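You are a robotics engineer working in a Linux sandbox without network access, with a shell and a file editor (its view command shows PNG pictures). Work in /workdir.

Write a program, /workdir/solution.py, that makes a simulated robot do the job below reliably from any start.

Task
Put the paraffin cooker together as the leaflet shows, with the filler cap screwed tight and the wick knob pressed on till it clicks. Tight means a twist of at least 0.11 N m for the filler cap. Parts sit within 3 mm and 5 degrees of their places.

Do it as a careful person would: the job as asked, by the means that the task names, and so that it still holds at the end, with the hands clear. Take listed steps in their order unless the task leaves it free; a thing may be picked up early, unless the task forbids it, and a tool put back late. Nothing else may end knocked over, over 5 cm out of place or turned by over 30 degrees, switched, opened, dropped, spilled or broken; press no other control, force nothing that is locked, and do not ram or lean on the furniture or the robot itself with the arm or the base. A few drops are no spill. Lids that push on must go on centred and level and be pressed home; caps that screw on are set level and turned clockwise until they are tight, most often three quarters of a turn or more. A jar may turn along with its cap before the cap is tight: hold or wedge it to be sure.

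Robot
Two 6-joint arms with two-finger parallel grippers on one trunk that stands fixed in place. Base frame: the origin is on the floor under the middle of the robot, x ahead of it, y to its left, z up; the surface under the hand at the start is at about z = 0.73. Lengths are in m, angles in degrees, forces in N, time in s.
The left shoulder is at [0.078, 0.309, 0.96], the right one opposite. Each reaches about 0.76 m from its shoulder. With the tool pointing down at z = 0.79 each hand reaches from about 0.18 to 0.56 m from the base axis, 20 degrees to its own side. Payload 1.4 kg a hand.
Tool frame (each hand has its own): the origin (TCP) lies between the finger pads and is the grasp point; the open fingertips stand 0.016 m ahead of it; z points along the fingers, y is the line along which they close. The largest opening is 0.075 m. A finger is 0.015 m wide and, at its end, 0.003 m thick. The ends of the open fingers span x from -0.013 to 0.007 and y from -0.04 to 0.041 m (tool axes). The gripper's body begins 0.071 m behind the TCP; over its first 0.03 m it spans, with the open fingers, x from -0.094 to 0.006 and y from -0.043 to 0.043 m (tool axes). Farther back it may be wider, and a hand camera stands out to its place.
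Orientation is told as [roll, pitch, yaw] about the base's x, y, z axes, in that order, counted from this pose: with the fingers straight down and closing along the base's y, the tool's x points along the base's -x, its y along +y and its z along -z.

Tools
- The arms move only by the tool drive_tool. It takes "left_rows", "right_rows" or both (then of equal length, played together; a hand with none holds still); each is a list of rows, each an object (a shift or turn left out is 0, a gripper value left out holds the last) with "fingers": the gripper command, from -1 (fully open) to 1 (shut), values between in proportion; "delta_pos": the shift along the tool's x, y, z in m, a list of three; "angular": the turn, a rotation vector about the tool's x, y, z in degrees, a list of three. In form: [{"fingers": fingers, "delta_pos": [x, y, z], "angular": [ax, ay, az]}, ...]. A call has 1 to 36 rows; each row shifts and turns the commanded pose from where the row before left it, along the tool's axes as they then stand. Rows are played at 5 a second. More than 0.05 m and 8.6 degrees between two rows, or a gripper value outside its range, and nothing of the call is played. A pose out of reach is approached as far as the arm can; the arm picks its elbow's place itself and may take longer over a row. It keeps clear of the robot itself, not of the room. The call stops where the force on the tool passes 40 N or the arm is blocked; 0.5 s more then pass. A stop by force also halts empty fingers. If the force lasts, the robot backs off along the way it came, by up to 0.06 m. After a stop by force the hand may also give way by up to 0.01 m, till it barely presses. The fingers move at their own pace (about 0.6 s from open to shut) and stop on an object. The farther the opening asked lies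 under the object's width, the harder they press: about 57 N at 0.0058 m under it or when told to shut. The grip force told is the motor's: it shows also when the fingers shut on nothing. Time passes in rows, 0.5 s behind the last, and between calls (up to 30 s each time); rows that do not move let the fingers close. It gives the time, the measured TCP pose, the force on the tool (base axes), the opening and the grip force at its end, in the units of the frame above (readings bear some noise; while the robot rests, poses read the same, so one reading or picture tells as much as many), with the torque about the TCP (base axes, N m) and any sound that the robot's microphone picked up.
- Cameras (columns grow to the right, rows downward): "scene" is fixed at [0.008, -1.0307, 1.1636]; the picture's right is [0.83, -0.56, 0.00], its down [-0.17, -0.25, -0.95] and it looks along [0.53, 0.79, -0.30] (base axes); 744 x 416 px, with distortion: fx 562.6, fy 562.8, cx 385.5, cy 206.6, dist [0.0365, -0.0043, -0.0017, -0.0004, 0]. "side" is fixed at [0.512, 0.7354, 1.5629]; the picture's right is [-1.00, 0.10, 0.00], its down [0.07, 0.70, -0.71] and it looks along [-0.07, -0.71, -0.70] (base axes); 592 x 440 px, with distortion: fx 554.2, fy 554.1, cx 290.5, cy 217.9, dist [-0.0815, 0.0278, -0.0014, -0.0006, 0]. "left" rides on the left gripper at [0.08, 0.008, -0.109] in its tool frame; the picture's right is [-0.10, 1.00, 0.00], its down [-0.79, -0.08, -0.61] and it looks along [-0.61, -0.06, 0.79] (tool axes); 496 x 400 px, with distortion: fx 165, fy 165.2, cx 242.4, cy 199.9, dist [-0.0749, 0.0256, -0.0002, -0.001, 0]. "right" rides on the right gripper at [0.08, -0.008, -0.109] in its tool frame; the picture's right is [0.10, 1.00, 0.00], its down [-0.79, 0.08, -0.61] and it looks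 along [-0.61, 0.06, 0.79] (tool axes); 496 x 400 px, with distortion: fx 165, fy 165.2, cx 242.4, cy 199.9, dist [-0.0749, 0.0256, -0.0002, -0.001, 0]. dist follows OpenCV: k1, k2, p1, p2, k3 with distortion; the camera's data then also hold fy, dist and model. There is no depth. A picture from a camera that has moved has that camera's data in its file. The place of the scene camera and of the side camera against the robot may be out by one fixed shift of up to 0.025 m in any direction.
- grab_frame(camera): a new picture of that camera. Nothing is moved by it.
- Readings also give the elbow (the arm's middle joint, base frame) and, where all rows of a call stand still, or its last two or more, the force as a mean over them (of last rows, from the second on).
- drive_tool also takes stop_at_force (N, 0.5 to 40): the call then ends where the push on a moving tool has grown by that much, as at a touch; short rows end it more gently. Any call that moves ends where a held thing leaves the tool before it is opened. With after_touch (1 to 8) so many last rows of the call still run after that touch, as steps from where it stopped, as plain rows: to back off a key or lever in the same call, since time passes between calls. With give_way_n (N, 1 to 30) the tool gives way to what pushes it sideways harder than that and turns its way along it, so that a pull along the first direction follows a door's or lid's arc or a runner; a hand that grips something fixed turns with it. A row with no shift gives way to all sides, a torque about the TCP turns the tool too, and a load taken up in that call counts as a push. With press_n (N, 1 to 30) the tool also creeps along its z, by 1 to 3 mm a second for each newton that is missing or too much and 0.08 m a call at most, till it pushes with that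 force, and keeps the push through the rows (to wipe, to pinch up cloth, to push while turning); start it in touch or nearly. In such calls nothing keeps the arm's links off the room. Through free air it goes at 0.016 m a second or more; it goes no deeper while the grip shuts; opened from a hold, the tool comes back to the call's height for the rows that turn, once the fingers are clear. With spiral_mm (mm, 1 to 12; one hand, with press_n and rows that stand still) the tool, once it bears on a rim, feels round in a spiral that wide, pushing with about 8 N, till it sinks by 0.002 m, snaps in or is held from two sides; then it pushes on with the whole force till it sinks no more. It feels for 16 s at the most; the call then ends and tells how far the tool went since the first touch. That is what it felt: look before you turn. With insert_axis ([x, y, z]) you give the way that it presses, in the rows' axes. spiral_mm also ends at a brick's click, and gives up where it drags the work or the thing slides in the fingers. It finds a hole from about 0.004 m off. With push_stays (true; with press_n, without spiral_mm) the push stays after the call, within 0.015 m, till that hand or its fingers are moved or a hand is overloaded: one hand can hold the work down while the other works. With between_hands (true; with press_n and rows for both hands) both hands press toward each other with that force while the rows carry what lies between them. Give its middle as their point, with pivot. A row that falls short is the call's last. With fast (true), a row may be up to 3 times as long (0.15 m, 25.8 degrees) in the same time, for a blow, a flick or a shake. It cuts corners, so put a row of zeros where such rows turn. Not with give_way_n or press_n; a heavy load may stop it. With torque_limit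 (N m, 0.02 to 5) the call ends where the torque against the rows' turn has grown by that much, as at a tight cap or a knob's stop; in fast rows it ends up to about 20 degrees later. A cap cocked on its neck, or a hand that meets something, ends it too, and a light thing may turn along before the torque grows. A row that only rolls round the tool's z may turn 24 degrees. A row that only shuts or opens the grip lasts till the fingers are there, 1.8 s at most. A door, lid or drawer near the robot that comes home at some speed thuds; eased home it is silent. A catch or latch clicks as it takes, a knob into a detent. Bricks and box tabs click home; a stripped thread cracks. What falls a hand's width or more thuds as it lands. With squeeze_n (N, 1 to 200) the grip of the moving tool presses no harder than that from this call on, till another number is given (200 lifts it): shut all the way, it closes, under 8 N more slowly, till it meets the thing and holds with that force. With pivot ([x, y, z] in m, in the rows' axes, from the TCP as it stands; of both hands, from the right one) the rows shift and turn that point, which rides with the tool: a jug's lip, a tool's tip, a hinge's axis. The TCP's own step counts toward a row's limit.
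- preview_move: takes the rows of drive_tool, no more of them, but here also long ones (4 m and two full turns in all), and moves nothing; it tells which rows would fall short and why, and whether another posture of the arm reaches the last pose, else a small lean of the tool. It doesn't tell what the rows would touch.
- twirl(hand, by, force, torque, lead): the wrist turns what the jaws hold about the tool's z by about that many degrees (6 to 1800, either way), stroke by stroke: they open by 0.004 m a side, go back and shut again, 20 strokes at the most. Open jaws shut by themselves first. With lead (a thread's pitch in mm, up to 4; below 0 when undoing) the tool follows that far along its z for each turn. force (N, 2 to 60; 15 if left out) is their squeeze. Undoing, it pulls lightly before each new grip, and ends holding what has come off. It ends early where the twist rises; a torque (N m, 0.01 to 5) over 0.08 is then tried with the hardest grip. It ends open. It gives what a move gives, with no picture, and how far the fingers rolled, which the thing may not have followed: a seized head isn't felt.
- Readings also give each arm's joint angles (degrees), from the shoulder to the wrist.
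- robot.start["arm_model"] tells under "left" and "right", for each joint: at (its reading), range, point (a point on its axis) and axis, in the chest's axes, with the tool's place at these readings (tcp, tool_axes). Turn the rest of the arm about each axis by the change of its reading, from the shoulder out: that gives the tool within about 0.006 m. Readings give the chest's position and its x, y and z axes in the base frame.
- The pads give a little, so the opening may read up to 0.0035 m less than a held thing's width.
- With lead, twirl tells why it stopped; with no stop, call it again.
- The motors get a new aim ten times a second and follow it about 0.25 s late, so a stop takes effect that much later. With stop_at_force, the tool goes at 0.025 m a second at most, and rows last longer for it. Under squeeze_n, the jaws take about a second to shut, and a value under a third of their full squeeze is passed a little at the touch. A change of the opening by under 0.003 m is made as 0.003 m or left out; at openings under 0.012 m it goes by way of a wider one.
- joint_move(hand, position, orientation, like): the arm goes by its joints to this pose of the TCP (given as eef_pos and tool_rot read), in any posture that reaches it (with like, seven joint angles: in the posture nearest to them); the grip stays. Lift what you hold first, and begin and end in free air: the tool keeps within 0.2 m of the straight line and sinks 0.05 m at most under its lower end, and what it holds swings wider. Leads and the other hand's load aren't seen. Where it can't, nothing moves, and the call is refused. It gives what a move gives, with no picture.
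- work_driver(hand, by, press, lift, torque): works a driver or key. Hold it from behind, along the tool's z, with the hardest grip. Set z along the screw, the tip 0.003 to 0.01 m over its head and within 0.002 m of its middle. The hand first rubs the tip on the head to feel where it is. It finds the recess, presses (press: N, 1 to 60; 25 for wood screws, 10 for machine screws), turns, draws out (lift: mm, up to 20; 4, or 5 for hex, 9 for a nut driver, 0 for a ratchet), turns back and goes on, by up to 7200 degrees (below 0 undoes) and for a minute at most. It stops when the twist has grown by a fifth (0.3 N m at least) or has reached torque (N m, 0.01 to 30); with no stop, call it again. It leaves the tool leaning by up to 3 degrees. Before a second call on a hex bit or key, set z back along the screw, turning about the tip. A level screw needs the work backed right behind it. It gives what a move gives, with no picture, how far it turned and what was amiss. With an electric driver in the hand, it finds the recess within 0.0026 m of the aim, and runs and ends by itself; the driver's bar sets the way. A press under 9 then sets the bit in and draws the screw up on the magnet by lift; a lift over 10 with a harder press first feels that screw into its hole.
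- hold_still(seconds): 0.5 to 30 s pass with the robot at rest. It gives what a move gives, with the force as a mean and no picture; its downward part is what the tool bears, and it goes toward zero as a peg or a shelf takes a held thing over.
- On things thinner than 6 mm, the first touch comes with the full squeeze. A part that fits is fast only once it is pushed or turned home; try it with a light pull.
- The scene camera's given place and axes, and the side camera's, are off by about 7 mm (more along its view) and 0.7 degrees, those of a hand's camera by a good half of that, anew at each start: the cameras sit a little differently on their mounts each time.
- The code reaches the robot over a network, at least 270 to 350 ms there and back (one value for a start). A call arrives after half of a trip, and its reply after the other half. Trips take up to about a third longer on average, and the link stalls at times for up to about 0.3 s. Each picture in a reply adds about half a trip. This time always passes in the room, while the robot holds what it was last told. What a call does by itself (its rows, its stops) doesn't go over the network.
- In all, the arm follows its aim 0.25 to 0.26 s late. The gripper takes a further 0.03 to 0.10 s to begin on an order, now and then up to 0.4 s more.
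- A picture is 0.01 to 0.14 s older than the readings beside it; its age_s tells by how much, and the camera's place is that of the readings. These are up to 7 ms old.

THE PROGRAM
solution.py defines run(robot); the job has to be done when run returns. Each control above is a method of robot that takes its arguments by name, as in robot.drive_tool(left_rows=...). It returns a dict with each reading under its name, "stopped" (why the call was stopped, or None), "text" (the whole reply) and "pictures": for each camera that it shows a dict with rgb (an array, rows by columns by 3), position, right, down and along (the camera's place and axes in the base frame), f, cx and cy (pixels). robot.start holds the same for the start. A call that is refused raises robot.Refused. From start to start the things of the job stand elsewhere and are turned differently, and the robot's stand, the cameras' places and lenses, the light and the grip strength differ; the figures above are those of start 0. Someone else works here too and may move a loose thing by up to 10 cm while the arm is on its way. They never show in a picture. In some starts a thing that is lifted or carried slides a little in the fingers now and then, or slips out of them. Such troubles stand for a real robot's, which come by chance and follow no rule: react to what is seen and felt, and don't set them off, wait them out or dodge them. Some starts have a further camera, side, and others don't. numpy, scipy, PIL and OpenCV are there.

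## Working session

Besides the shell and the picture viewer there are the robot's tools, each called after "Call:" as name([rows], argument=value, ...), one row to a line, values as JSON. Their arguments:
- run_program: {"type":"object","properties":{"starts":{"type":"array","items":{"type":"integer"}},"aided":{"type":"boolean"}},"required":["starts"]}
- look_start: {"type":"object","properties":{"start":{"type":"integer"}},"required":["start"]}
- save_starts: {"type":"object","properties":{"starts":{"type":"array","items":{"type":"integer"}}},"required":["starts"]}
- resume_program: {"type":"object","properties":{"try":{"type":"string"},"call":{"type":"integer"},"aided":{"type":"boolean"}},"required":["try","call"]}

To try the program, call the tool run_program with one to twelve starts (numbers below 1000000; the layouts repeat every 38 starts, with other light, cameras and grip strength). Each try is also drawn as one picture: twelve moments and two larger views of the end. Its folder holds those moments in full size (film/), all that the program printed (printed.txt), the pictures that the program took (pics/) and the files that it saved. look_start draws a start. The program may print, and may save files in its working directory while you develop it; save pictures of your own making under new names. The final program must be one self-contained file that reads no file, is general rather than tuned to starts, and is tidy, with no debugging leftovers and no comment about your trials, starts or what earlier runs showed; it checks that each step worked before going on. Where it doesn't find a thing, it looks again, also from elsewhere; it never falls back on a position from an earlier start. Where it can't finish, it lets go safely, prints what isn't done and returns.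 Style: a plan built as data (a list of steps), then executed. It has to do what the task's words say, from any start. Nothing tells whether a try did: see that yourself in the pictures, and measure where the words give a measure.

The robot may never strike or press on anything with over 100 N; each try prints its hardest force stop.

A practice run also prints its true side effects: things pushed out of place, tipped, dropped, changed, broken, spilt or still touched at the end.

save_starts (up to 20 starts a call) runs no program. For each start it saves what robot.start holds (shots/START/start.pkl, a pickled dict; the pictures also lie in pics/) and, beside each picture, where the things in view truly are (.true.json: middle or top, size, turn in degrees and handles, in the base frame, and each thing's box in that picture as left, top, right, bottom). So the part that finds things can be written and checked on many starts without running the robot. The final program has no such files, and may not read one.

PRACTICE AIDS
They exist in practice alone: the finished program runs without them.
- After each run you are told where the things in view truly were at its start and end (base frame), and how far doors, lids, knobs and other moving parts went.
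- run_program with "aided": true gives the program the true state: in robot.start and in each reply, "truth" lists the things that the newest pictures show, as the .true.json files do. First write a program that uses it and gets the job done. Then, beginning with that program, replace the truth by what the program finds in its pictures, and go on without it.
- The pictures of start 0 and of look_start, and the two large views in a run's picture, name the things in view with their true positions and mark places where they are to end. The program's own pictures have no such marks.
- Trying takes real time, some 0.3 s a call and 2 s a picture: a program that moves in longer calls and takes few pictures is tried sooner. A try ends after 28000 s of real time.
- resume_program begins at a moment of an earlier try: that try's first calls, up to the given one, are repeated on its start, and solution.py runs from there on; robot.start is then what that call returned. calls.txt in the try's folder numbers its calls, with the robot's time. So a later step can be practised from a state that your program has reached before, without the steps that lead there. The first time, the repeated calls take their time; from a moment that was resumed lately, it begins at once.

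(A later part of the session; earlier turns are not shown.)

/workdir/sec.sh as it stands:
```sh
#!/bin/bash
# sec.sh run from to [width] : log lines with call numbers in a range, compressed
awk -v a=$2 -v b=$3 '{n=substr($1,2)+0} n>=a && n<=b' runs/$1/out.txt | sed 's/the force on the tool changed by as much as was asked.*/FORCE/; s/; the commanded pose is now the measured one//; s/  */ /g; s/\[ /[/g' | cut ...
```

```bash
cd /workdir/src; sed -n 261,510p work.py
```

```text
        hand.glide(shifted(hand.tool, clearing), step=0.006)

    def find_sockets(self, hand):
        """The other hand looks under the held top to see how its sockets stand."""
        part, other = hand.held, self.other(hand)
        other.jaws(WIDEST)
        room, views = self.room(other), []
        for far, bearing, aside, lean in itertools.product((0.21, 0.25, 0.3), YAWS, (-0.6, 0, 0.6), (62, 72)):
            R = attitude(bearing + aside, lean * DEG)
            T = frame(part.place - far * rot_z(bearing)[:, 0] + 0.008 * UP - R @ other.eye[:3, 3], R)
            cost = other.strain(room, [T], other.load, 8) + 8 * far + 0.5 * abs(aside) + span(other.tool, T)[0]
            views += [(cost, T)] if np.isfinite(cost) else []
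        looks = 0
        for _, T in sorted(views, key=lambda view: view[0]):
            try:
                self.go(other, T)
            except NoWay:
                continue
            shot, looks = self.look(other, self.tank), looks + 1
            if self.find_heading(part, TOP_SOCKETS, [shot], 90) > 0.2:
                part.kind = TOP_ASIDE
                good = self.follow(shot, part).good
                part.kind = TOP
                if good:
                    return self.park(other)
            if looks == 4:
                break
        raise Trouble("the top's sockets are not to be seen")

    # ----- fallen parts

    def tippings(self, part, T, rest, rolls=(0,)):
        """The ways of taking a fallen part with the frame T so as to leave it tilted by `rest`; the easiest first.

        The fingers close across its axis: on a level line, or on one rolled about the axis.
        """
        kind, falls, tilt, found = part.kind, part.kind.falls, tilt_of(T), []
        tipped = rest < tilt - 30 * DEG
        bearings = YAWS[::2] if np.sin(tilt) < 0.2 else [np.arctan2(T[1, 2], T[0, 2])]
        frames = [frame(T[:3, 3], rot_z(bearing) @ rot_y(tilt)) for bearing in bearings]
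        if falls.reversible:
            frames.append(kind.reversed(frames[0]))
        rooms = {hand: self.room(hand, part, parked=True, extra=[(T, kind)]) for hand in self.hands}
        for grip, sense, lean, spare, roll in itertools.product(
                falls.grips, (1, -1), TIPPING_LEANS, {0, falls.spare * tipped * (rest < 2)}, rolls):
            last_lean = lean + sense * (tilt - rest - spare)
            if max(abs(lean) * np.cos(roll), abs(last_lean) * tipped * (0.7 if kind is LEG else 1)) > 57 * DEG:
                continue
            R = rot_y(-tilt) @ attitude(np.pi * (sense < 0), lean)
            hold = frame(grip.tip * UP + R @ (grip.offset - PINCH), R)
            for lying, (hand, room) in itertools.product(frames, rooms.items()):
                rolled = turned(lying, roll)
                landing = kind.resting(rest + spare) @ inverse(rolled if tipped else lying) @ T
                way = Tipping(hand, grip, lean, T, rolled @ hold, landing, kind.resting(rest))
                tool = T @ inverse(way.held)
                if not roll or span(tool, rolled @ hold)[0] < 0.007:
                    way.cost = (hand.strain(room, [tool, shifted(tool, way.clearing(kind, T))], hand.bare(grip.opening), 1)
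                                + (lean - 0.1) ** 2 + (last_lean - 0.1) ** 2 + 0.4 * bool(spare) + abs(roll)
                                + 0.2 * falls.grips.index(grip)
                                + 1.5 * self.setbacks[part, hand, lean])
                    found.append(way)
        return sorted((way for way in found if np.isfinite(way.cost)), key=lambda way: way.cost)

    def tipping_plan(self, part, rest, rolls, goal):
        """A way to take a fallen part and a seat to leave it on, tilted by `rest`; or None."""
        seats, plans = self.free_seats(part, part.place * [0, 0.8, 1] + [0.45, 0, 0], rest > 0), []
        if part.kind is LEG and not rest:
            seats = [seat for seat in seats if seat.base is self.rack] + [goal] * (goal is not None)
        else:
            seats = seats[:60:3]
        for way in self.tippings(part, part.world, rest, rolls)[:40]:
            hand, setting = way.hand, way.landing @ inverse(way.held)
            room, bare = self.room(hand, part, parked=True), hand.bare(way.grip.release)
            for seat, turn in itertools.product(seats, YAWS[::2]):
                foot = turned(seat.frame(seat.floor), turn)
                load = bare if seat.base else hand.laden(way.grip.release, part.kind, way.held)
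                cost = way.cost + hand.strain(room, rising(foot @ setting, seat.rise), load, 3) + (seat is not goal)
                plans += [(cost, way, seat, turn, foot @ way.rest)] if np.isfinite(cost) else []
            if len({plan[1] for plan in plans}) == 4:
                break
        tried = set()
        for _, way, seat, turn, T in sorted(plans, key=lambda plan: plan[0]):
            if not rest:
                return way, seat
            if (seat, turn) not in tried and len(tried) < 120:
                tried.add((seat, turn))
                if any(after.cost < 5 for less in part.kind.falls.lesser(rest) for after in self.tippings(part, T, less)):
                    return way, Seat(None, seat.at[:2] / MM, turns=[turn])
        return None

    def righting_move(self, part, goal=None):
        """A way and a seat that turn a fallen part toward upright, or else lay it where there is room for that."""
        tilt = min(part.kind.falls.tilts, key=lambda tilt: abs(tilt - tilt_of(part.world)))
        plans = []
        for rolls, rest in itertools.product(([0], ROLLS), (*part.kind.falls.lesser(tilt), tilt)):
            plans += filter(None, [self.tipping_plan(part, rest, rolls, goal)])
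            if plans and plans[-1][0].cost < 5:
                break
        return min(plans, key=lambda plan: plan[0].cost, default=None)

    # ----- going by stages

    def fetch(self, part, seat):
        """Takes a part so that it can be brought to its seat; first it is freed, stood up or moved nearer if need be."""
        for _ in range(7):
            move = self.righting_move(part, seat) if part.lies else self.upright_move(part, seat)
            if move is None:
                self.dislodge(part, seat)
            else:
                way, stage = move
                self.take(part, way)
                if stage is seat:
                    return
                self.set_down(way.hand, stage)
            if part.fell and part.parent is None and not self.inspect(part):
                raise Moved(f'the {part.name} did not stay where it was left')
        raise Trouble(f'no hand can bring the {part.name} to its place')

    def upright_move(self, part, seat):
        """A way to take a part to its seat, or else to a place from which that can be done; or None."""
        for way in self.ways(part, seat)[:1]:
            return way, seat
        middle = (part.place + seat.frame(0)[:3, 3]) / 2
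        for stage in self.free_seats(part, middle * [0.8, 1, 1])[:12]:
            first = self.ways(part, stage)
            if first and self.ways(part, seat, stage.frame(stage.floor)):
                return first[0], stage
        return None

    def dislodge(self, part, seat):
        """Moves a part that no hand can take where it is."""
        plan = None if part.lies else self.rake_plan(part, seat)
        if plan is not None:
            return self.rake(part, *plan)
        plan = self.shove_plan(part, seat)
        if plan is None:
            raise Trouble(f'the {part.name} is out of reach')
        self.shove(part, *plan)

    def shifts(self, part, seat, bearings):
        """Straight, free moves that bring a part to where a hand could take it; the best first."""
        things, T, found = Room(self.placed(part)), part.world, []
        balls = np.c_[apply(T, part.kind.balls[:, :3]), part.kind.balls[:, 3]]
        least = min(things.clearance(balls, table=False) - 0.002, 0.008)
        for bearing in bearings:
            for far in np.arange(0.02, 0.17, 0.02):
                shift = far * rot_z(bearing)[:, 0]
                if things.clearance(balls + np.r_[shift, 0], table=False) < least or part.place[0] + shift[0] < NEAR_EDGE:
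                    break
                goal = shifted(T, shift)
                ways = self.tippings(part, goal, tilt_of(T)) if part.lies else self.ways(part, seat, goal)
                if ways:
                    found.append((ways[0].cost + 20 * far, shift))
                    if ways[0].cost < (2.5 if part.lies else 4.5):
                        break
        return [shift for _, shift in sorted(found, key=lambda entry: entry[0])]

    def shove_plan(self, part, seat):
        """A shift for a part, a hand to push it and the tool's frame for that, just short of the part; or None.

        A lying part is pushed along its axis if that can be done, since it would roll on otherwise.
        """
        T = part.world
        itself, point = Room([(T, part.kind)]), np.r_[apply(T, part.kind.middle)[:2], TABLE + 0.005]
        for turns in (YAWS[::12], YAWS[::2]) if part.lies else (YAWS[::2],):
            for shift in self.shifts(part, seat, heading(T) + turns):
                plans = []
                for hand in self.hands:
                    room, load = self.room(hand, part, parked=True), hand.bare(0)
                    for yaw, lean in itertools.product(np.arctan2(shift[1], shift[0]) + YAWS[::3], LEANS[::2]):
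                        for back in np.arange(0.01, 0.1, 0.003):
                            start = shifted(fingertips_on(point, yaw, lean), -back * unit(shift))
                            if itself.clearance(np.c_[apply(start, load[:, :3]), load[:, 3]], table=False) > SHORT_OF:
                                break
                        poses = [shifted(start, by) for by in (2 * part.kind.size * UP, 0, shift / 2, 1.2 * shift)]
                        plans.append((hand.strain(room, poses, load, 2) + 200 * back + lean, shift, hand, start))
                cost, *plan = min(plans, key=lambda plan: plan[0])
                if np.isfinite(cost):
                    return plan
        return None

    def shove(self, part, shift, hand, start):
        """Pushes a part over the table with shut fingers."""
        start, height = inverse(part.world) @ start, 2 * part.kind.size * UP
        self.park(self.other(hand))
        hand.jaws(0.0)
        self.go(hand, shifted(part.world @ start, height))
        self.look(hand)
        if not hand.lower(part.world @ start):
            raise Trouble(f'the fingers met something beside the {part.name}')
        hand.slide(hand.reading_for(shifted(part.world @ start, shift + SHORT_OF * unit(shift))), 0.004)
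        self.tracker.put(part, None, shifted(part.world, shift), ON_TABLE)
        part.fell = True
        hand.glide(shifted(part.world @ start, height), step=0.006)

    def rake_plan(self, part, seat):
        """A goal for the part, a leg with its hole and the way to take it, and the hand's attitude for raking; or None."""
        holes = {leg: Seat(self.rack, leg.pose[:2, 3] / MM, *IN_RACK) for leg in self.legs if leg.parent is self.rack}
        takes = [(leg, way) for leg in holes for way in self.ways(leg, holes[leg]) if way.lean > 25 * DEG]
        for shift in self.shifts(part, seat, np.arange(105, 256, 15) * DEG)[:10]:
            goal, plans = part.place + shift, []
            for leg, way in takes:
                hand, held = way.hand, inverse(way.grip.tool(np.zeros(3), 0, way.lean))
                room, load = self.room(hand, part, leg, parked=True), hand.laden(way.grip.width, LEG, held)
                outward = np.arctan2(*(part.place - hand.base)[1::-1])
                for aside, slant in itertools.product(np.arange(-40, 41, 10) * DEG, np.array([10, 20, 30]) * DEG):
                    R = attitude(outward + aside, way.lean + slant)
                    poses = [raking(part.kind, foot, unit(goal - part.place), R, held) for foot in
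                             np.linspace(part.place - 0.012 * unit(goal - part.place), goal, 4)]
                    cost = hand.strain(room, [*poses, *rising(poses[0], part.kind.height + HOVER)], load, 3)
                    if np.isfinite(cost) and hand.sees(poses[0], part.place):
                        plans.append((cost + way.cost + 2 * slant, goal, leg, holes[leg], way, R))
            if plans:
                return min(plans, key=lambda plan: plan[0])[1:]
        return None

    def rake(self, part, goal, leg, hole, way, R):
        """Draws a part within reach, stroke by stroke, with a leg that then goes back into the rack."""
        hand, height = way.hand, (part.kind.height + HOVER) * UP

        def behind(gap):
            toward = unit(goal - part.place)
            return raking(part.kind, part.place - gap * toward, toward, R, leg.pose)

        self.take(leg, way)
        self.go(hand, shifted(behind(0.012), height))
        self.look(hand, leg)
        if not hand.lower(behind(0.012)):
            raise Trouble(f'the leg met something on the way down to the {part.name}')
        for _ in range(8):
            self.look(hand, part, leg)
            left = goal - part.place
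            stroke = min(np.linalg.norm(left), 0.03)
            if stroke < 0.012:
                break
            hand.glide(behind(0.005), step=0.005)
            hand.slide(hand.reading_for(behind(-stroke)), 0.004)
            hand.slide(hand.reading_for(behind(0.005 - stroke)), 0.004)
            self.tracker.put(part, None, shifted(part.world, stroke * unit(left)), ON_TABLE)
        hand.glide(shifted(hand.tool, height), step=0.006)
        self.set_down(hand, hole)
```

```bash
cd /workdir/src; cat job.py; cat devlog.py xr.py x5.py
```

```text
# --------------------------------------------------------------------------- the job

class Step:
    """What to do with which part. `heights` are a seat's over, mouth and floor on the tank, in mm."""

    def __init__(self, action, name, kind=None, places=(), heights=()):
        self.action, self.name, self.kind, self.places, self.heights = action, name, kind, places, heights


MIDDLE = [(0, 0)]
PLAN = [
    Step('put in', 'filler strainer', STRAINER, [NECK], (79, 78.4, 56)),
    Step('put in', 'wick knob', KNOB, [SPINDLE], (86, 86, 72)),
    Step('click', 'wick knob'),
    Step('put in', 'filler cap', CAP, [NECK], (89, 88, 74.5)),
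    Step('screw', 'filler cap'),
    Step('put in', 'wick carrier', CARRIER, MIDDLE, (83, 74, 50)),
    Step('put in', 'inner flame tube', INNER_TUBE, MIDDLE, (90, 88, 72)),
    Step('put in', 'outer flame tube', OUTER_TUBE, MIDDLE, (158, 74, 66)),
    Step('put in', 'burner jacket', JACKET, MIDDLE, (158, 75, 66)),
    Step('put in', 'flame spreader', SPREADER, MIDDLE, (161, 157, 147)),
    *(Step('put in', f'leg {number}', LEG, SOCKETS, IN_SOCKET) for number in (1, 2, 3, 4)),
    Step('put in', 'cooker top', TOP, MIDDLE, (177, 175, 163)),
    Step('put in', 'pot stand', POT_STAND, MIDDLE, (194, 192, 178)),
]
ATTEMPTS = 8
TIGHT, MOST_TURN, CAP_DOWN = 0.22, 1100 * DEG, 69 * MM
SOCKET_GRIP, CAP_GRIP = Grip(19, 59, gap=7), Grip(34, 81.5, gap=6)


class Job(Handling):
    def __init__(self, robot):
        super().__init__(robot, [Thing(step.name, step.kind) for step in PLAN if step.kind])
        self.clicked = False

    def carry_out(self, step):
        part = next(part for part in self.parts if part.name == step.name)
        action = {'put in': self.put_in, 'click': self.click, 'screw': self.screw}[step.action]
        for attempt in range(1, ATTEMPTS + 1):
            try:
                self.find_lost()
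                return action(part, step)
            except Trouble as trouble:
                if attempt == ATTEMPTS:
                    raise
                print(f'{step.action} {step.name}: {trouble}; trying again')
                self.free_hands(part if isinstance(trouble, Moved) and not part.fell else None)

    def free_hands(self, keep=None):
        """Sets down what is held, but for `keep`, and takes the fingers off what they touch."""
        for hand in self.hands:
            if hand.held is None:
                self.back_off(hand)
        for hand in self.hands:
            if hand.held in (None, keep):
                continue
            tries = 0
            for seat in self.free_seats(hand.held, hand.held.place, tilt_of(hand.way.rest) > 0):
                try:
                    self.set_down(hand, seat)
                except NoWay:
                    continue
                except Trouble:
                    tries += 1
                if hand.held is None or tries == 4:
                    break

    def back_off(self, hand):
        room = self.room(hand)
        if room.clearance(hand.balls(hand.joints, hand.load)) < 0.008:
            hand.slide(hand.reading)
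            hand.jaws(min(hand.opening + 0.012, WIDEST))
            hand.glide(shifted(hand.tool, 0.03 * UP), step=0.006)

    # ----- the actions

    def put_in(self, part, step):
        if part.parent is self.tank:
            return
        seats = [Seat(self.tank, at, *step.heights) for at in step.places]
        seat = max((seat for seat in seats if not self.is_taken(seat, part)),
                   key=lambda seat: np.linalg.norm(seat.frame(0)[:3, 3] - self.hands[0].base))
        if not isinstance(part.parent, Hand):
            self.fetch(part, seat)
        hand = part.parent
        self.set_down(hand, seat)
        self.clicked |= part.kind is KNOB and 'snap' in hand.heard
        low, high = self.heights_seen(hand, part, seat.floor, seat.mouth)
        if low < max(0.25, high - 0.15):
            part.pose = shifted(part.pose, (seat.mouth - seat.floor) * UP)
            self.tracker.reparent(part, None)
            if high < 0.45:
                part.lose()
            raise Trouble(f'the {part.name} is not seen in its place')

    def heights_seen(self, hand, part, *heights):
        """How well a new picture shows a part on the tank at each of these heights; it is left at the first."""
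        shot, qualities = self.shoot(hand), []
        self.follow(shot, self.tank, slack=NUDGED)
        for height in heights[::-1]:
            part.pose = frame(np.r_[part.pose[:2, 3], height], part.pose[:3, :3])
            fit = self.tracker.measure(shot, part)
            qualities.append(fit.quality if fit.count >= 15 else 0.4)
        return qualities[::-1]

    def click(self, knob, _):
        """Presses the knob down with shut fingers till it is heard to click."""
        if self.clicked:
            return

        def pose(height, angles):
            return fingertips_on(knob.place + (knob.kind.height + height) * UP, *angles)

        options = []
        for hand in self.hands:
            room = self.room(hand, knob, parked=True)
            options += [(hand.strain(room, rising(pose(0, angles), 0.02), hand.bare(0)) + 2 * angles[1] ** 2
                         + 0.5 * (self.room(hand).clearance(hand.balls(hand.joints, hand.load)) > 0.03), hand, angles)
                        for angles in itertools.product(YAWS, LEANS)]
        cost, hand, angles = min(options, key=lambda option: option[0])
        if not np.isfinite(cost):
            raise Trouble('no hand reaches the knob')
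        self.park(self.other(hand))
        self.go(hand, pose(0.015, angles))
        self.look(hand, self.tank)
        hand.jaws(0.0)
        hand.heard = ''
        hand.glide(pose(0.005, angles))
        hand.touch_down(pose(-0.006, angles))
        hand.press(range(8, 41, 4), lambda: 'snap' in hand.heard)
        self.clicked = 'snap' in hand.heard
        hand.glide(shifted(hand.tool, 0.015 * UP), step=0.005)
        self.tracker.loosen(self.tank, spread_of(0.7, 0, 0, 0.5))
        if not self.clicked:
            raise Trouble('the knob did not click')

    def on_tank(self, grip, at, yaw, lean):
        return grip.tool(apply(self.tank.world, np.r_[at, 0] * MM), yaw, lean)

    def screw_plan(self, cap):
        """A hand, socket, heading and lean that hold the tank, and the other hand's lean and stroke."""
        yaws, best = np.arange(-180, 180, 10) * DEG, (np.inf,)
        for holder in self.hands:
            turner, room = self.other(holder), self.room(holder, parked=True)
            holds = []
            for at in sorted(SOCKETS, key=lambda at: np.linalg.norm(np.subtract(at, NECK)))[2:]:
                for lean in LEANS[4::2]:
                    holds.append(min((holder.strain(room, rising(self.on_tank(SOCKET_GRIP, at, yaw, lean), 0.03),
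                                                    holder.bare(SOCKET_GRIP.opening), 3), at, yaw, lean) for yaw in YAWS))
            for strain, *hold in (hold for hold in holds if np.isfinite(hold[0])):
                room = self.room(turner, cap)
                room.other = holder.balls(holder.posture(self.on_tank(SOCKET_GRIP, *hold))[0], holder.bare(0.019))
                for lean in LEANS[:6]:
                    free = [np.isfinite(turner.strain(room, rising(self.on_tank(CAP_GRIP, NECK, yaw, lean), 0.025),
                                                      turner.bare(CAP_GRIP.opening), 3)) for yaw in yaws]
                    runs = [list(run) for good, run in itertools.groupby(range(len(yaws)), free.__getitem__) if good]
                    stroke = yaws[max(runs, key=len, default=[0])]
                    if len(stroke) > 3:
                        cost = 0.3 * strain + 20 / min(len(stroke) - 1, 14) + lean
                        cut = max(len(stroke) - 13, 0) // 2
                        best = min(best, (cost, holder, hold, lean, stroke[cut:len(stroke) - cut][::-1]),
                                   key=lambda plan: plan[0])
        if not np.isfinite(best[0]):
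            raise Trouble('the hands cannot hold the tank and turn the cap at once')
        return best[1:]

    def screw(self, cap, _):
        """One hand holds the tank by a socket while the other turns the cap, stroke by stroke."""
        holder, hold, lean, stroke = self.screw_plan(cap)
        turner, first, length = self.other(holder), stroke[0], stroke[0] - stroke[-1]

        def pose(turn):
            return self.on_tank(CAP_GRIP, NECK, first - turn, lean)

        def progress():
            return length / 2 + wrap(first - length / 2 - heading(turner.tool))

        self.park(turner)
        self.close_round(holder, SOCKET_GRIP, lambda: self.on_tank(SOCKET_GRIP, *hold))
        self.tracker.loosen(self.tank, spread_of(1, 0, 0, 1))
        self.close_round(turner, CAP_GRIP, lambda: pose(0))
        for strokes_left in range(int(MOST_TURN / length), -1, -1):
            tight = self.twist_cap(turner, pose, progress, length)
            turner.slide(turner.reading)
            turner.jaws(CAP_GRIP.opening)
            self.tracker.loosen(self.tank, spread_of(0.7, 0, 0, 0.5))
            if tight or not strokes_left:
                break
            turner.play([turner.reading_for(pose(turn)) for turn in np.linspace(progress(), 0, int(length / DEG / 7) + 1)])
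            turner.rest()
            self.look(turner, self.tank)
            turner.glide(pose(0))
            turner.jaws(0.0)
        turner.glide(shifted(turner.tool, 0.025 * UP), step=0.006)
        holder.slide(holder.reading)
        holder.jaws(SOCKET_GRIP.opening)
        holder.glide(shifted(holder.tool, 0.03 * UP), step=0.006)
        self.tracker.loosen(self.tank, spread_of(1.5, 0, 0, 1))
        if not tight:
            raise Trouble('the cap does not get tight')
        low, high = self.heights_seen(turner, cap, CAP_DOWN, CAP_DOWN + 0.006)
        if low < high - 0.1:
            raise Trouble('the cap is not seen to be down on its neck')

    def close_round(self, hand, grip, pose):
        """Grips something on the tank."""
        hand.jaws(grip.opening)
        self.go(hand, shifted(pose(), 0.025 * UP))
        self.look(hand, self.tank)
        hand.glide(shifted(pose(), 0.025 * UP))
        if not hand.lower(pose()):
            raise Trouble(f'the {hand.name} fingers met something on the tank')
        hand.jaws(0.0)
        if not grip.holds(hand.opening):
            raise Trouble(f'the {hand.name} fingers missed their hold on the tank')

    @staticmethod
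    def twist_cap(hand, pose, progress, length):
        """Turns the gripped cap through one stroke; tells whether it got tight.

        Where the twist ends the turn early, the hand goes on in small steps and reads the twist after each.
        """
        def turn_to(turns, **options):
            return hand.play([hand.reading_for(shifted(pose(turn), -(0.0015 + 0.0005 * turn) * UP)) for turn in turns],
                             **options)

        turn = 0
        while turn < length - 5 * DEG:
            if turn_to([*np.arange(turn + 5 * DEG, length, 5 * DEG), length], torque_limit=0.7 * TIGHT):
                break
            turn = progress()
            for _ in range(6):
                turn = min(turn + 4 * DEG, length)
                turn_to([turn] * 2)
                if hand.moment[2] > TIGHT:
                    return True
        return hand.moment[2] > TIGHT


def run(robot):
    job, left = Job(robot), list(PLAN)
    try:
        job.take_stock()
        while left:
            job.carry_out(left[0])
            left.pop(0)
    except (Trouble, robot.Refused) as trouble:
        print(f'Stopped: {trouble}. Not done: ' + ', '.join(f'{step.action} {step.name}' for step in left))
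    try:
        job.free_hands()
        for hand in job.hands:
            job.park(hand)
    except (Trouble, robot.Refused) as trouble:
        print(f'The hands could not be taken clear: {trouble}.')
import pickle, time, sys, traceback
np.set_printoptions(precision=1, suppress=True, linewidth=200)
OUT = open('out.txt', 'w', buffering=1); SHOTS = []; CALLS = [0]; STATE = {'t': 0, 'truth': {}}; T0 = time.time()
def log(*a): print(f'[{CALLS[0]}]', *a, file=OUT)
def _wrap(cls, name, after=None, before=None):
    f = getattr(cls, name)
    def g(self, *a, **k):
        if before: before(self, *a, **k)
        r = f(self, *a, **k)
        if after: after(self, r, *a, **k)
        return r
    setattr(cls, name, g)
class Counted:
    def __init__(s, r): s._r = r; s.start = r.start; s.Refused = r.Refused; s.last = r.start
    def __getattr__(s, n):
        f = getattr(s._r, n)
        def g(*a, **k):
            if n != 'preview_move': flush()
            CALLS[0] += 1; r = f(*a, **k); s.last = r
            if 'time' in r: STATE['t'] = r['time']
            if r.get('truth') and n == 'grab_frame': STATE['truth'] = r['truth']
            odd = [l for l in r['text'].split('\n') if not (l.startswith(('left_', 'right_', 'chest', 'time')) or 'joints allow' in l)]
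            odd = [l for l in odd if not l.startswith('stops so far')]
            if odd and n != 'grab_frame': log('   SAYS', ' | '.join(odd)[:300])
            return r
        return g
def short(t): return t.name.split()[0][:5] if 'tube' in t.name else t.name.replace('leg ', 'leg').split()[-1][:5]
def _shot(self, shot, hand):
    SHOTS.append(dict(n=CALLS[0], hand=hand.name, shot=shot, fits=[], truth=STATE['truth']))
def flush(final=False):
    job = STATE.get('job')
    if job and SHOTS and 'shot' in SHOTS[-1]:
        e = SHOTS[-1]; sh = e.pop('shot'); p = sh.picture
        e.update(png=cv2.imencode('.png', p.rgb.astype('u1'))[1], focal=p.focal, centre=p.centre, dist=p.dist, told=p.told, cam=sh.camera, reading=sh.reading, opening=sh.arm.opening, eye=sh.arm.eye,
                 things={t.name: t.world for t in job.tracker.known()}, errors=sh.arm.errors.copy())
        if e['fits'] and len(e['fits']) < 20: log('   look', e['n'], e['hand'], ' '.join(e['fits']))
def _meas(self, fit, shot, thing, slack=None):
    if SHOTS and 'shot' in SHOTS[-1] and fit.count >= 10:
        SHOTS[-1]['fits'].append(f"{short(thing)}{'~' if slack is not None else ''}:{fit.count}/{fit.quality:.2f}/{fit.surprise:.1f}")
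_wrap(Scene, 'shoot', after=_shot)
_wrap(Scene, '__init__', after=lambda s, r, *a: STATE.update(job=s))
_wrap(Tracker, 'measure', after=_meas)
def rel(job, part, at=None):
    T = inverse(job.tank.world) @ part.world
    return f"{(T[:3,3]-(0 if at is None else at))/MM} tilt {T[:2,2]/DEG} yaw {heading(T)/DEG:.0f}"
def true_of(t):
    c = [x for x in STATE['truth'] if x['name'] == {'tank': 'cooker tank'}.get(t.name, 'cooker leg' if t.kind is LEG else t.name)]
    return min(c, key=lambda x: np.linalg.norm(t.place[:2] - x['centre'][:2])) if c and t.pose is not None else None
def errs(job, *things):
    o = []
    for t in things or job.tracker.known():
        x = true_of(t)
        if x: o.append(f"{short(t)}{np.round(np.r_[t.place[:2] - x['centre'][:2], t.place[2] - x['foot_top_z'][0]] / MM).astype(int).tolist()}".replace(' ', '') + (f"/{wrap(heading(t.world) / DEG - x['yaw'] - 90, 90):.0f}" if t.kind.keyed else '') + (f"T{x['tilt']}" if x['tilt'] else ''))
    return ' '.join(o)
def feel(h): return f"lag {h.lag / MM} F {h.force} Mz {h.moment[2]:.2f} open {h.opening / MM:.1f}"
def held(h): return (rel(STATE['job'], h.held) if h.held and STATE['job'].tank.pose is not None else f'z {h.tool[2, 3] / MM - 730:.1f}') + ' ' + feel(h)
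def stamp(): return f"t {STATE['t']:.0f} real {time.time() - T0:.0f}"
def arms(job): return ' | '.join(f"{h.errors[:6] / DEG} {h.errors[6:9] / MM} {h.errors[9:12] / DEG} {h.errors[16:19] / MM}" for h in job.hands)
_wrap(Scene, 'take_stock', after=lambda s, r: log('STOCK', stamp(), errs(s), 'missing', [t.name for t in s.tracker.things if t.lost], '\n   ', arms(s)))
_wrap(Scene, 'look_for', before=lambda s, t: log('LOOK FOR', t.name), after=lambda s, r, t: log('found', t.place, errs(s, t)))
_wrap(Job, 'carry_out', before=lambda s, step: log('==', step.action, step.name, stamp()))
_wrap(Handling, 'take', before=lambda s, p, w: log(' take', p.name, w.hand.name, f'lean {w.lean / DEG:.0f} yaw {w.yaw / DEG:.0f} cost {w.cost:.1f}'),
      after=lambda s, r, p, w: log(' taken', p.pose[:3, 3] / MM, feel(w.hand), errs(s, p)))
_wrap(Handling, 'set_down', before=lambda s, h, seat: log(' set_down', seat.base and seat.base.name, seat.at / MM))
_wrap(Handling, 'let_go', before=lambda s, h, seat: log(' let_go', held(h)))
_wrap(Handling, 'tipping_plan', after=lambda s, r, p, *a: log(' tip', p.name, p.place / MM, f'tilt {tilt_of(p.world) / DEG:.0f} to', r and (f'{tilt_of(r[0].landing) / DEG:.0f} at {r[1].at / MM}'), errs(s, p), stamp()))
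_wrap(Handling, 'rake_plan', after=lambda s, r, p, seat: r and log(' rake', p.name, p.place / MM, 'to', r[0] / MM, r[1].name, f'lean {np.arccos(-r[4][2, 2]) / DEG:.0f}'))
_wrap(Handling, 'rake', after=lambda s, r, p, *a: log(' raked', p.place / MM, errs(s, p)))
_wrap(Handling, 'shove', before=lambda s, p, shift, h, T: log(' shove', p.name, shift / MM, h.name, f'lean {np.arccos(-T[2, 2]) / DEG:.0f} yaw {heading(T) / DEG:.0f}'))
_wrap(Hand, 'slide', after=lambda h, r, *a, **k: STATE.get('dragging') and log('   slide', r, h.tool[:3, 3] / MM, feel(h)))
def pose_of(p): return f"{np.round(apply(p.world, p.kind.middle) / MM - [0, 0, 730])} t{tilt_of(p.world) / DEG:.0f} h{heading(p.world) / DEG:.0f}"
def true_pose(p):
    x = true_of(p)
    return x and f"true {np.round(np.array(x['centre']) / MM - [0, 0, 730])} t{x['tilt']}"
_wrap(Scene, 'weigh', after=lambda s, r, p, *a: STATE.setdefault('w', []).append(f'{r[0]:.2f}/{tilt_of(p.world) / DEG:.0f}'))
_wrap(Scene, 'inspect', after=lambda s, r, p, *a: log(' inspect', p.name, r, *STATE.pop('w', []), pose_of(p), true_pose(p)))
_wrap(Hand, 'lower', after=lambda h, r, T: r or log('   lower', r, held(h)))
_wrap(Hand, 'touch_down', after=lambda h, r, *a: r or log('   touch', held(h)))
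_wrap(Handling, 'caught_on_rim', after=lambda s, r, h, seat: log('   rim', held(h)))
def _put(s, r, part, step):
    flush(); x = true_of(part); k = true_of(s.tank)
    if x and k: log(' TRUE', part.name, np.round(rot_z(-(k['yaw'] + 90) * DEG)[:2, :2] @ np.subtract(x['centre'][:2], k['centre'][:2]) / MM), round(x['foot_top_z'][0] / MM - 730), 'tilt', x['tilt'], 'yaw', x['yaw'] - k['yaw'], errs(s, s.tank))
_wrap(Job, 'heights_seen', after=lambda s, r, *a: log('   seen', np.round(r, 2).tolist()))
_wrap(Job, 'put_in', after=_put)
_wrap(Job, 'click', after=_put)
_wrap(Job, 'screw', after=_put)
_wrap(Hand, 'play', after=lambda h, r, *a, **k: STATE.get('twisting') and log('   twist', r, f'yaw {heading(h.tool) / DEG:.0f}', feel(h)))
_tw = Job.twist_cap
def _twist(*a):
    STATE['twisting'] = True; r = _tw(*a); STATE['twisting'] = False; return r
Job.twist_cap = staticmethod(_twist)
_print = print
def print(*a, **k):
    if 'file' not in k: log('PRINT', *a)
    _print(*a, **k)
def dump():
    flush(); pickle.dump(SHOTS, open('shots.pkl', 'wb'))
_run = run
def run(robot):
    try:
        _run(Counted(robot))
    except Exception:
        log(traceback.format_exc()); _print(traceback.format_exc()[-600:])
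    log('END', stamp()); dump()
def resumed(robot, run, n, held=None):
    S = {e['n']: e for e in pickle.load(open(f'/workdir/runs/{run}/shots.pkl', 'rb')) if 'reading' in e}
    live = robot.start; robot = Counted(robot); robot.start = pickle.load(open('/workdir/shots/0/start.pkl', 'rb'))
    job = Job(robot); H = {h.name: h for h in job.hands}; e = S[n]; CALLS[0] = n
    for h in job.hands: job.tracker.cov[h.slots, h.slots] = np.diag(np.r_[Arm.SPREAD[:22] * 0.12, Arm.SPREAD[22:]] ** 2)
    for x in S.values():
        if x['n'] <= n:
            h = H[x['hand']]; h.errors = x['errors'].copy(); h.mount = inverse(x['reading']) @ x['told']; h.seen_at = x['reading']
    r = robot._r.hold_still(seconds=0.5)
    for h in job.hands: h.note(r); h.command = h.reading
    T = {t.name: t for t in job.tracker.things}; sp = spread_of(1, .1, .05, .5)
    for name, W in e['things'].items(): job.tracker.put(T[name], None, W, sp)
    for t in job.parts:
        if t.lost or t.name == held: continue
        if t.place[2] > TABLE + 0.03: job.tracker.put(t, job.tank, inverse(job.tank.world) @ t.world, sp / 2)
        elif t.kind is LEG and t.place[2] > TABLE + 0.003: job.tracker.put(t, job.rack, inverse(job.rack.world) @ t.world, sp / 2)
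    job.table = ConvexHull([W[:2, 3] for k, W in next(x for x in S.values() if len(x['things']) > 12)['things'].items() if 'leaflet' not in k and 'pack' not in k]).equations
    if held:
        hand = H[e['hand']]; p = T[held]; job.tracker.reparent(p, hand); hand.held = p; hand.way = Way(hand, p.kind.grips[0], 0, 0)
    return job, T
def experiment(f):
    def run(robot):
        try: f(robot)
        except Exception: log(traceback.format_exc()); _print(traceback.format_exc()[-600:])
        log('END', stamp()); dump()
    return run
def joints_told(h): return np.array(h.robot.last[h.name + '_joint angles'])
RNG = np.random.default_rng(); DROPS = {s.name: 1 for s in PLAN if s.kind and s.name not in ('leg 2', 'leg 4', 'cooker top', 'pot stand')}
_sd = Handling.set_down
def _drop(self, hand, seat):
    p = hand.held
    if seat.base is self.tank and DROPS.get(p.name, 0) > 0:
        DROPS[p.name] -= 1
        seats = self.free_seats(p, p.place, True)[:12]; room = self.room(hand)
        for k in range(3000):
            s = seats[RNG.integers(len(seats))]; tilt = RNG.uniform(55, 125) * DEG * (1 - k / 6000)
            T = turned(s.frame(p.kind.size + RNG.uniform(0.0, 0.04)), RNG.uniform(0, 6.3)) @ frame(R=rot_y(tilt) @ rot_z(RNG.uniform(0, 6.3))) @ frame(-p.kind.middle) @ inverse(p.pose)
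            if np.isfinite(hand.strain(room, [T], hand.laden(0.075, p.kind, p.pose), 5)):
                try: self.park(self.other(hand)); self.go(hand, T)
                except NoWay: continue
                break
        log(' DROP', p.name, pose_of(p))
        hand.jaws(min(hand.opening + 0.02, WIDEST)); hand.held = None; p.lose(fell=True)
        raise Trouble('dropped on purpose')
    return _sd(self, hand, seat)
Handling.set_down = _drop
@experiment
def run(robot):
    job = Job(Counted(robot)); job.take_stock()
    for step in PLAN:
        if step.action == 'screw' or step.name in ('cooker top', 'pot stand', 'leg 4'): continue
        try: job.carry_out(step)
        except Trouble as t:
            p = next(p for p in job.parts if p.name == step.name) if any(p.name == step.name for p in job.parts) else None
            log('FAILED', step.name, t, p and true_pose(p))
            if p and p.lost: job.parts.remove(p)
            try: job.free_hands()
            except Trouble: pass
```

```bash
cd /workdir; cat fake.py; cat brief.sh; cat t54.py; cat rebuild.py; cat ed.py
```

```text
"""Offline planning over the layouts."""
import pickle,time
exec(''.join(open(f'/workdir/src/{f}.py').read() for f in 'geom shape view hand parts arm track motion find scene work job'.split()))
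np.set_printoptions(precision=2,suppress=True,linewidth=200)
LAY=pickle.load(open('/workdir/v/layouts.pkl','rb'))
class Fake:
    Refused=Exception
    def __init__(s,start): s.start=pickle.load(open(f'/workdir/shots/{start}/start.pkl','rb'))
def setup(start,shift=(0,0)):
    job=Job(Fake(start));T=LAY[start];legs=sorted({tuple(t['centre']) for t in T if t['name']=='cooker leg'});P={p.name:p for p in job.parts}
    sp=spread_of(.6,.1,.05,.5)
    for t in T:
        th=job.tank if t['name']=='cooker tank' else P.get(t['name'])
        if th: job.tracker.put(th,None,on_table(*t['centre'][:2],(t['yaw']+90)*DEG),sp)
    rx,ry=np.mean(legs,0)[0],legs[0][1]
    job.tracker.put(job.rack,None,on_table(rx,ry),sp)
    for leg,at in zip(job.legs,RACK_HOLES): job.tracker.put(leg,job.rack,frame(np.r_[at,6]*MM),sp)
    for o,at in zip(job.others,[(rx-.004,ry+.115),(rx+.222,job.tank.place[1]),(rx+.24,ry+.385)]): job.tracker.put(o,None,on_table(*at),sp)
    job.table=ConvexHull([t.place[:2] for t in (job.tank,*job.parts)]).equations
    for h,d in zip(job.hands,shift): h.errors[6]=d;h.errors[3]=d/.26;h.command=h.reading=h.chain(h.rest_joints)[0]
    return job,P
if __name__=='__main__':
    import sys
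    for s in map(int,sys.argv[1:]):
        job,P=setup(s);t=time.time();o=[]
        for step in PLAN:
            part=P[step.name]
            if step.action=='screw':
                try: h,hold,lean,st=job.screw_plan(part);o.append(f'[{h.name[0]}{hold[2]/DEG:.0f} {lean/DEG:.0f}:{len(st)*10-10}]')
                except Trouble: o.append('[--]')
            if step.action!='put in': continue
            seats=[Seat(job.tank,at,*step.heights) for at in step.places]
            seat=max((x for x in seats if not job.is_taken(x,part)),key=lambda x:np.linalg.norm(x.frame(0)[:3,3]-job.hands[0].base))
            W=job.ways(part,seat)
            o.append(f'{W[0].hand.name[0]}{W[0].lean/DEG:.0f}/{W[0].cost:.1f}' if W else '--')
            job.tracker.put(part,job.tank,frame(seat.at+seat.floor*UP),spread_of(1,1,1,1))
        print(f'{s:2d}',' '.join(f'{x:7s}' for x in o),round(time.time()-t),flush=True)
#!/bin/bash
# brief.sh run [from to] : the story of a run
./sec.sh $1 ${2:-0} ${3:-99999} 400 | grep -E "==|DROP|inspect|take |tip |PRINT|FAILED|TRUE|rake|Error|LOOK" | sed 's/; trying again//; s/PRINT [a-z]* [a-z 0-9]*: /!! /; s/ t [0-9]* real [0-9]*//; s/\.\([] ]\)/\1/g; s/filler //g; s/flame //g; s/wick //g; s/burner //g' | grep -v "tip .* to None" | awk '{k=$0; sub(/^\[[0-9]*\]/,"",k); if (k!=p) print; p=k}' | cut -c1-${4:-135}
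"""shove plans at recorded states"""
exec(open('rebuild.py').read())
for run,n,name in(('018_start65',1351,'outer flame tube'),('018_start43',58,'filler strainer'),('018_start48',1306,'filler cap'),('018_start48',1418,'inner flame tube')):
    S=shots_of(run);job,hand,T=rebuild(S,max(k for k in S if k<=n));family(job);p=T[name];t=time.time()
    print(name,apply(p.world,p.kind.middle),round(heading(p.world)/DEG),job.righting_move(p),round(time.time()-t));r=job.shove_plan(p,None)
    if r:
        shift,h,A=r;print('  ',shift*1000,h.name,round(np.arccos(-A[2,2])/DEG),round(heading(A)/DEG),(A[:3,3]-apply(p.world,p.kind.middle))*1000,round(time.time()-t))
        p.pose=shifted(p.pose,shift);w=job.righting_move(p);print('  ',w and (w[0].lean/DEG,w[0].cost,tilt_of(w[0].rest)))
    else: print('  none',round(time.time()-t))
"""Rebuilds a Job from a logged shot."""
import pickle,time,sys
exec(''.join(open(f'/workdir/src/{f}.py').read() for f in 'geom shape view hand parts arm track motion find scene work job'.split()))
np.set_printoptions(precision=2,suppress=True,linewidth=200)
_d=open('/workdir/dev.py').read();exec(_d[_d.index('def virtual'):_d.index('def truth')])
class Fake:
    Refused=Exception
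    def __init__(s,start): s.start=pickle.load(open(f'/workdir/shots/{start}/start.pkl','rb'))
def data(e):
    T=e['told'];return dict(rgb=cv2.imdecode(e['png'],1),f=e['focal'][0],fy=e['focal'][1],cx=e['centre'][0],cy=e['centre'][1],dist=e['dist'],position=T[:3,3],right=T[:3,0],down=T[:3,1],along=T[:3,2])
def shots_of(run): return {e['n']:e for e in pickle.load(open(f'/workdir/runs/{run}/shots.pkl','rb'))}
def rebuild(S,n,held=None,parked=True,spread=(.6,.1,.05,.5)):
    job=Job(Fake(0));e=S[n];H={h.name:h for h in job.hands};job.tracker.cov*=.01
    for x in S.values():
        if x['n']<=n:
            h=H[x['hand']];h.errors=x['errors'].copy();h.mount=inverse(x['reading'])@x['told'];h.opening=x['opening'];h.reading=h.command=h.seen_at=x['reading']
    hand=H[e['hand']];o=job.other(hand)
    if parked: o.reading=o.command=o.chain(o.rest_joints)[0]
    T={t.name:t for t in job.tracker.things}
    for name,W in e['things'].items(): job.tracker.put(T[name],None,W,spread_of(*spread))
    job.table=ConvexHull([W[:2,3] for k,W in next(x for x in S.values() if len(x['things'])>12)['things'].items() if 'leaflet' not in k and 'pack' not in k]).equations
    if held:
        p=T[held];job.tracker.reparent(p,hand);hand.held=p;hand.way=Way(hand,p.kind.grips[0],0,0)
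    return job,hand,T
def shot_of(job,e):
    h={h.name:h for h in job.hands}[e['hand']];h.opening=e['opening'];return Shot(h,data(e))
def overlay(job,shot,thing,W,N=420):
    cam=shot.camera;E=job.tracker.points_in_view(shot,thing,inverse(cam)@thing.world,cam)
    return virtual(shot.picture,cam,apply(thing.world,thing.kind.middle),W,N,[(apply(thing.world,E[:,:3]),(0,255,255))],.8)
def family(job):
    for h in job.hands: h.errors[22:]=0; job.tracker.cov[h.slots,h.slots]=np.diag(np.r_[Arm.SPREAD[:22]*.1,Arm.SPREAD[22:]]**2)
    for t in job.parts:
        if t.lost or isinstance(t.parent,Hand): continue
        if t.place[2]>TABLE+.03: job.tracker.put(t,job.tank,inverse(job.tank.world)@t.world,spread_of(.5,.5,.3,.5))
        elif t.kind is LEG and t.place[2]>TABLE+.003: job.tracker.put(t,job.rack,inverse(job.rack.world)@t.world,spread_of(.5,.5,.3,.5))
def sub(f,a,b):
    p=f'/workdir/src/{f}.py';s=open(p).read(); assert s.count(a)==1,(f,s.count(a),a); open(p,'w').write(s.replace(a,b))
def between_(f,a,b,new):
    p=f'/workdir/src/{f}.py';s=open(p).read(); i=s.index(a); j=s.index(b,i) if b else len(s); open(p,'w').write(s[:i]+new+s[j:])
```

```bash
cd /workdir; export OMP_NUM_THREADS=1; (python3 fake.py $(seq 0 18) > v/fake_a.txt 2>&1 &) ; timeout 570 python3 fake.py $(seq 19 37) > v/fake_b.txt 2>&1; sleep 5; cat v/fake_a.txt v/fake_b.txt | awk '{ $1=$1; print }'
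```

```text
0 l35/2.7 l35/3.0 r35/2.9 [r48 28:110] r35/5.4 r28/1.7 r35/2.1 r35/3.2 r35/3.3 l62/5.2 l48/3.3 l48/3.1 l48/2.5 l48/3.9 r42/3.2 5
1 r28/2.5 l35/4.9 l28/3.2 [r48 28:120] r35/5.5 r28/1.7 r28/2.0 r35/3.2 r28/3.3 r70/4.6 l48/3.1 l48/3.0 l35/2.2 l42/3.8 r28/2.8 6
2 l10/2.5 l20/2.5 l35/3.6 [r62 0:120] r35/5.5 r20/1.9 r28/1.9 r28/3.0 r20/3.4 l42/2.3 l28/2.4 l28/2.5 l28/2.0 l28/3.1 r28/2.8 8
3 l35/2.8 r28/2.5 l35/2.8 [r48 28:120] r35/5.3 r20/1.6 r28/1.8 r28/3.1 r48/4.5 l62/5.1 l48/3.2 l48/3.2 l48/2.5 l48/3.8 r28/2.8 7
4 r20/2.4 r35/4.3 r20/2.4 [r48 20:120] -- r10/1.8 r10/1.6 r20/2.8 r10/3.1 r42/2.8 r42/2.9 l42/2.8 l35/2.1 r28/3.1 r20/2.4 8
5 r20/2.7 -- r35/2.9 [r48 35:100] r35/5.3 r20/1.6 r28/2.0 r28/3.0 r20/3.5 r62/4.1 l54/3.4 l54/3.4 l42/2.4 r42/3.6 r28/2.8 8
6 l20/2.2 l10/2.9 l10/4.2 [r62 10:130] r48/8.0 r0/1.7 r10/2.4 r20/2.7 r20/3.0 l35/2.9 l28/2.5 l28/2.3 l28/1.8 l28/3.1 r20/2.3 8
7 l20/2.3 l48/7.5 l10/2.7 [r62 0:120] l28/5.4 r48/2.4 r28/2.0 r35/3.2 r28/3.4 l42/2.5 l35/2.6 l35/2.6 l35/2.1 l28/3.2 r28/2.9 6
8 l20/2.4 l35/2.7 l10/5.8 [r48 10:120] l28/5.6 r20/1.7 r28/2.0 r28/3.1 r28/3.2 l42/2.6 l42/2.7 l35/2.5 l35/2.1 l28/3.3 r28/2.9 6
9 l20/2.5 l20/2.5 l20/2.7 [r62 10:120] r35/5.4 r28/1.9 r35/2.2 r42/3.4 r35/3.8 l42/2.7 l42/2.7 l35/2.6 l35/2.1 l35/3.3 r35/3.0 6
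10 l28/2.6 -- r28/2.6 [r48 20:130] r35/5.3 r20/1.9 r28/2.1 r28/3.0 r20/3.3 l54/3.7 l42/3.0 l42/2.8 l35/2.2 l42/3.6 r35/2.8 7
11 r28/2.8 r28/2.5 r35/2.9 [r48 35:130] r35/5.2 r20/1.6 r20/2.2 r28/3.1 r20/3.2 r48/3.7 l48/3.2 l48/3.0 l35/2.2 r35/3.5 r35/2.6 7
12 r10/2.6 l28/3.6 r42/4.6 [r48 10:120] r42/6.5 r20/1.5 r20/1.6 r20/2.8 r10/3.2 r48/3.4 l42/3.1 l42/2.6 l28/2.0 r28/3.2 r28/2.4 7
13 r28/2.6 r35/2.6 l35/3.2 [r48 42:100] r28/5.3 r28/1.7 r28/1.9 r35/3.2 r28/3.2 r70/4.7 l54/3.6 l54/3.4 l48/2.6 r48/4.0 r28/2.8 5
14 l28/2.5 -- l28/2.9 [r48 20:130] l35/5.8 r42/2.2 r35/2.0 r54/4.1 r28/3.2 l54/3.9 l48/2.9 l48/3.0 l48/2.5 l42/3.6 r28/2.9 5
15 l35/3.2 r42/2.8 -- [r48 42:100] r35/5.3 r28/1.7 r28/2.0 r35/3.2 r28/3.3 r62/4.6 l54/3.7 l54/3.6 l48/2.6 r48/3.7 r28/2.9 5
16 l48/3.6 r48/3.4 r35/2.9 [r48 42:70] r28/5.5 r28/1.7 r35/2.2 r42/3.4 r35/3.3 r70/4.5 l70/4.1 l62/3.6 l48/2.7 r42/3.8 r28/2.9 5
17 l28/2.5 l20/2.7 -- [r62 10:130] l35/5.5 r28/1.7 r28/2.0 r35/3.3 r28/3.4 l48/3.1 l42/2.7 l42/2.7 l35/2.1 l35/3.5 r28/2.9 6
18 l48/3.5 r20/2.3 l35/3.1 [r48 35:120] r35/5.4 r0/1.6 r10/1.6 r20/2.9 r20/3.0 r42/3.0 r48/3.1 l48/3.1 l42/2.3 r35/3.4 r28/2.4 6
19 r28/2.6 l35/3.8 l35/3.1 [r48 35:110] r42/5.5 r20/1.6 r28/2.0 r28/3.0 r28/3.1 r62/4.2 l54/3.5 l48/3.2 l42/2.4 r35/3.6 r28/2.7 5
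20 r42/3.0 r20/2.3 l28/3.0 [r48 35:130] r20/5.4 r20/1.8 r28/1.8 r28/3.0 r28/3.1 r62/4.2 l48/3.2 l48/3.1 l35/2.3 r42/3.6 r28/2.7 8
21 l35/3.3 r28/2.5 r42/3.1 [r48 42:100] r35/5.4 r35/1.8 r35/2.1 r42/3.4 r35/3.4 r70/6.5 l54/3.6 l54/3.4 l48/2.5 r48/4.0 r35/2.9 8
22 l42/3.3 l20/2.5 -- [r62 0:120] r35/5.4 l28/1.7 r35/2.3 r35/3.3 r35/3.6 l42/2.5 l35/2.6 l35/2.6 l35/2.1 l28/3.3 r35/3.0 12
23 r42/3.4 r42/3.2 r48/3.4 [l62 42:70] r35/5.4 r35/1.8 r35/2.4 r42/3.4 r35/3.4 r70/4.6 l54/3.5 l48/3.1 l42/2.3 l48/3.9 r35/2.9 10
24 l28/2.5 l42/4.7 l28/2.6 [r62 10:130] l35/5.7 r28/1.7 r28/2.2 r35/3.3 r28/3.5 l48/3.1 l42/2.9 l42/2.7 l35/2.1 l35/3.5 r35/2.9 11
25 l54/4.0 r28/2.5 r20/2.5 [r48 20:130] r20/5.4 r20/1.5 r20/1.7 r28/3.1 r20/3.1 r54/3.7 l48/3.1 l42/2.9 l35/2.1 r35/3.3 r28/2.5 13
26 r48/3.0 l48/4.8 r20/2.6 [r48 42:90] r28/5.5 r35/1.9 r20/1.7 r20/2.9 r20/3.2 r48/3.5 r54/3.4 l54/3.6 l48/2.5 r28/3.3 r28/2.8 5
27 r28/2.5 l48/3.0 l35/3.6 [l62 10:130] r42/5.6 r35/2.0 r42/2.2 r35/3.5 r42/3.6 l48/3.1 l42/3.0 l35/2.6 l35/2.2 l35/3.4 r42/3.2 6
28 l35/3.9 l20/2.7 l28/2.7 [r48 10:130] r28/5.4 r20/1.8 r28/2.1 r35/3.2 r28/3.2 l48/3.2 l42/2.7 l42/2.7 l35/2.1 l35/3.4 r28/2.8 7
29 l28/2.6 r20/2.3 l48/3.2 [r48 10:120] r35/5.4 r10/1.5 r20/1.7 r20/2.9 r20/3.3 l48/3.3 l42/2.7 l42/2.7 l28/2.0 l35/3.4 r28/2.6 8
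30 l42/3.5 l20/2.6 l20/2.7 [r62 0:120] l35/5.4 r20/1.5 r20/1.9 r28/3.0 r20/3.1 l42/2.7 l35/2.5 l35/2.6 l28/2.0 l28/3.2 r35/2.7 7
31 r20/2.5 l42/5.7 r42/3.0 [r48 35:120] r35/5.3 r42/2.1 r20/2.1 r54/3.9 r20/3.2 r62/4.1 l48/3.2 l48/3.2 l35/2.3 r42/3.6 r35/2.7 5
32 l20/2.4 r20/2.4 l20/2.5 [r62 0:120] r35/5.4 r20/2.0 r20/2.0 r28/3.0 r20/3.3 l42/2.6 l35/2.6 l35/2.5 l28/2.0 l28/3.2 r35/2.7 8
33 l10/3.4 r28/2.6 l42/3.5 [r62 0:120] r35/5.2 r20/1.5 r20/2.2 r28/2.9 r20/3.5 l42/2.6 l35/2.6 l35/2.5 l28/2.0 l28/3.3 r35/2.7 8
34 l0/2.7 -- l10/2.5 [l62 0:100] r28/5.3 l35/1.8 r0/3.1 r20/2.8 r10/3.2 l28/1.9 l20/2.1 l20/2.2 l28/1.8 l20/3.1 r20/2.4 8
35 r28/2.6 l28/2.9 r28/2.6 [r48 20:120] r35/5.3 r20/1.6 r28/1.8 r28/3.2 r28/3.1 l48/3.6 l42/2.9 l42/2.9 l35/2.2 l42/3.5 r28/2.8 6
36 l28/2.5 l10/2.8 l0/3.0 [r48 10:120] r28/5.8 r10/1.6 r10/2.2 r20/2.8 r10/3.4 l35/2.5 l35/2.4 l28/2.4 l28/1.8 l28/3.1 r28/2.5 6
37 r35/2.7 l48/8.7 r20/2.5 [r35 20:130] r28/5.2 r0/3.1 r10/1.7 r28/3.0 r10/3.0 r42/2.8 r42/2.9 l42/2.9 l35/2.1 r28/3.1 r20/2.4 5
```

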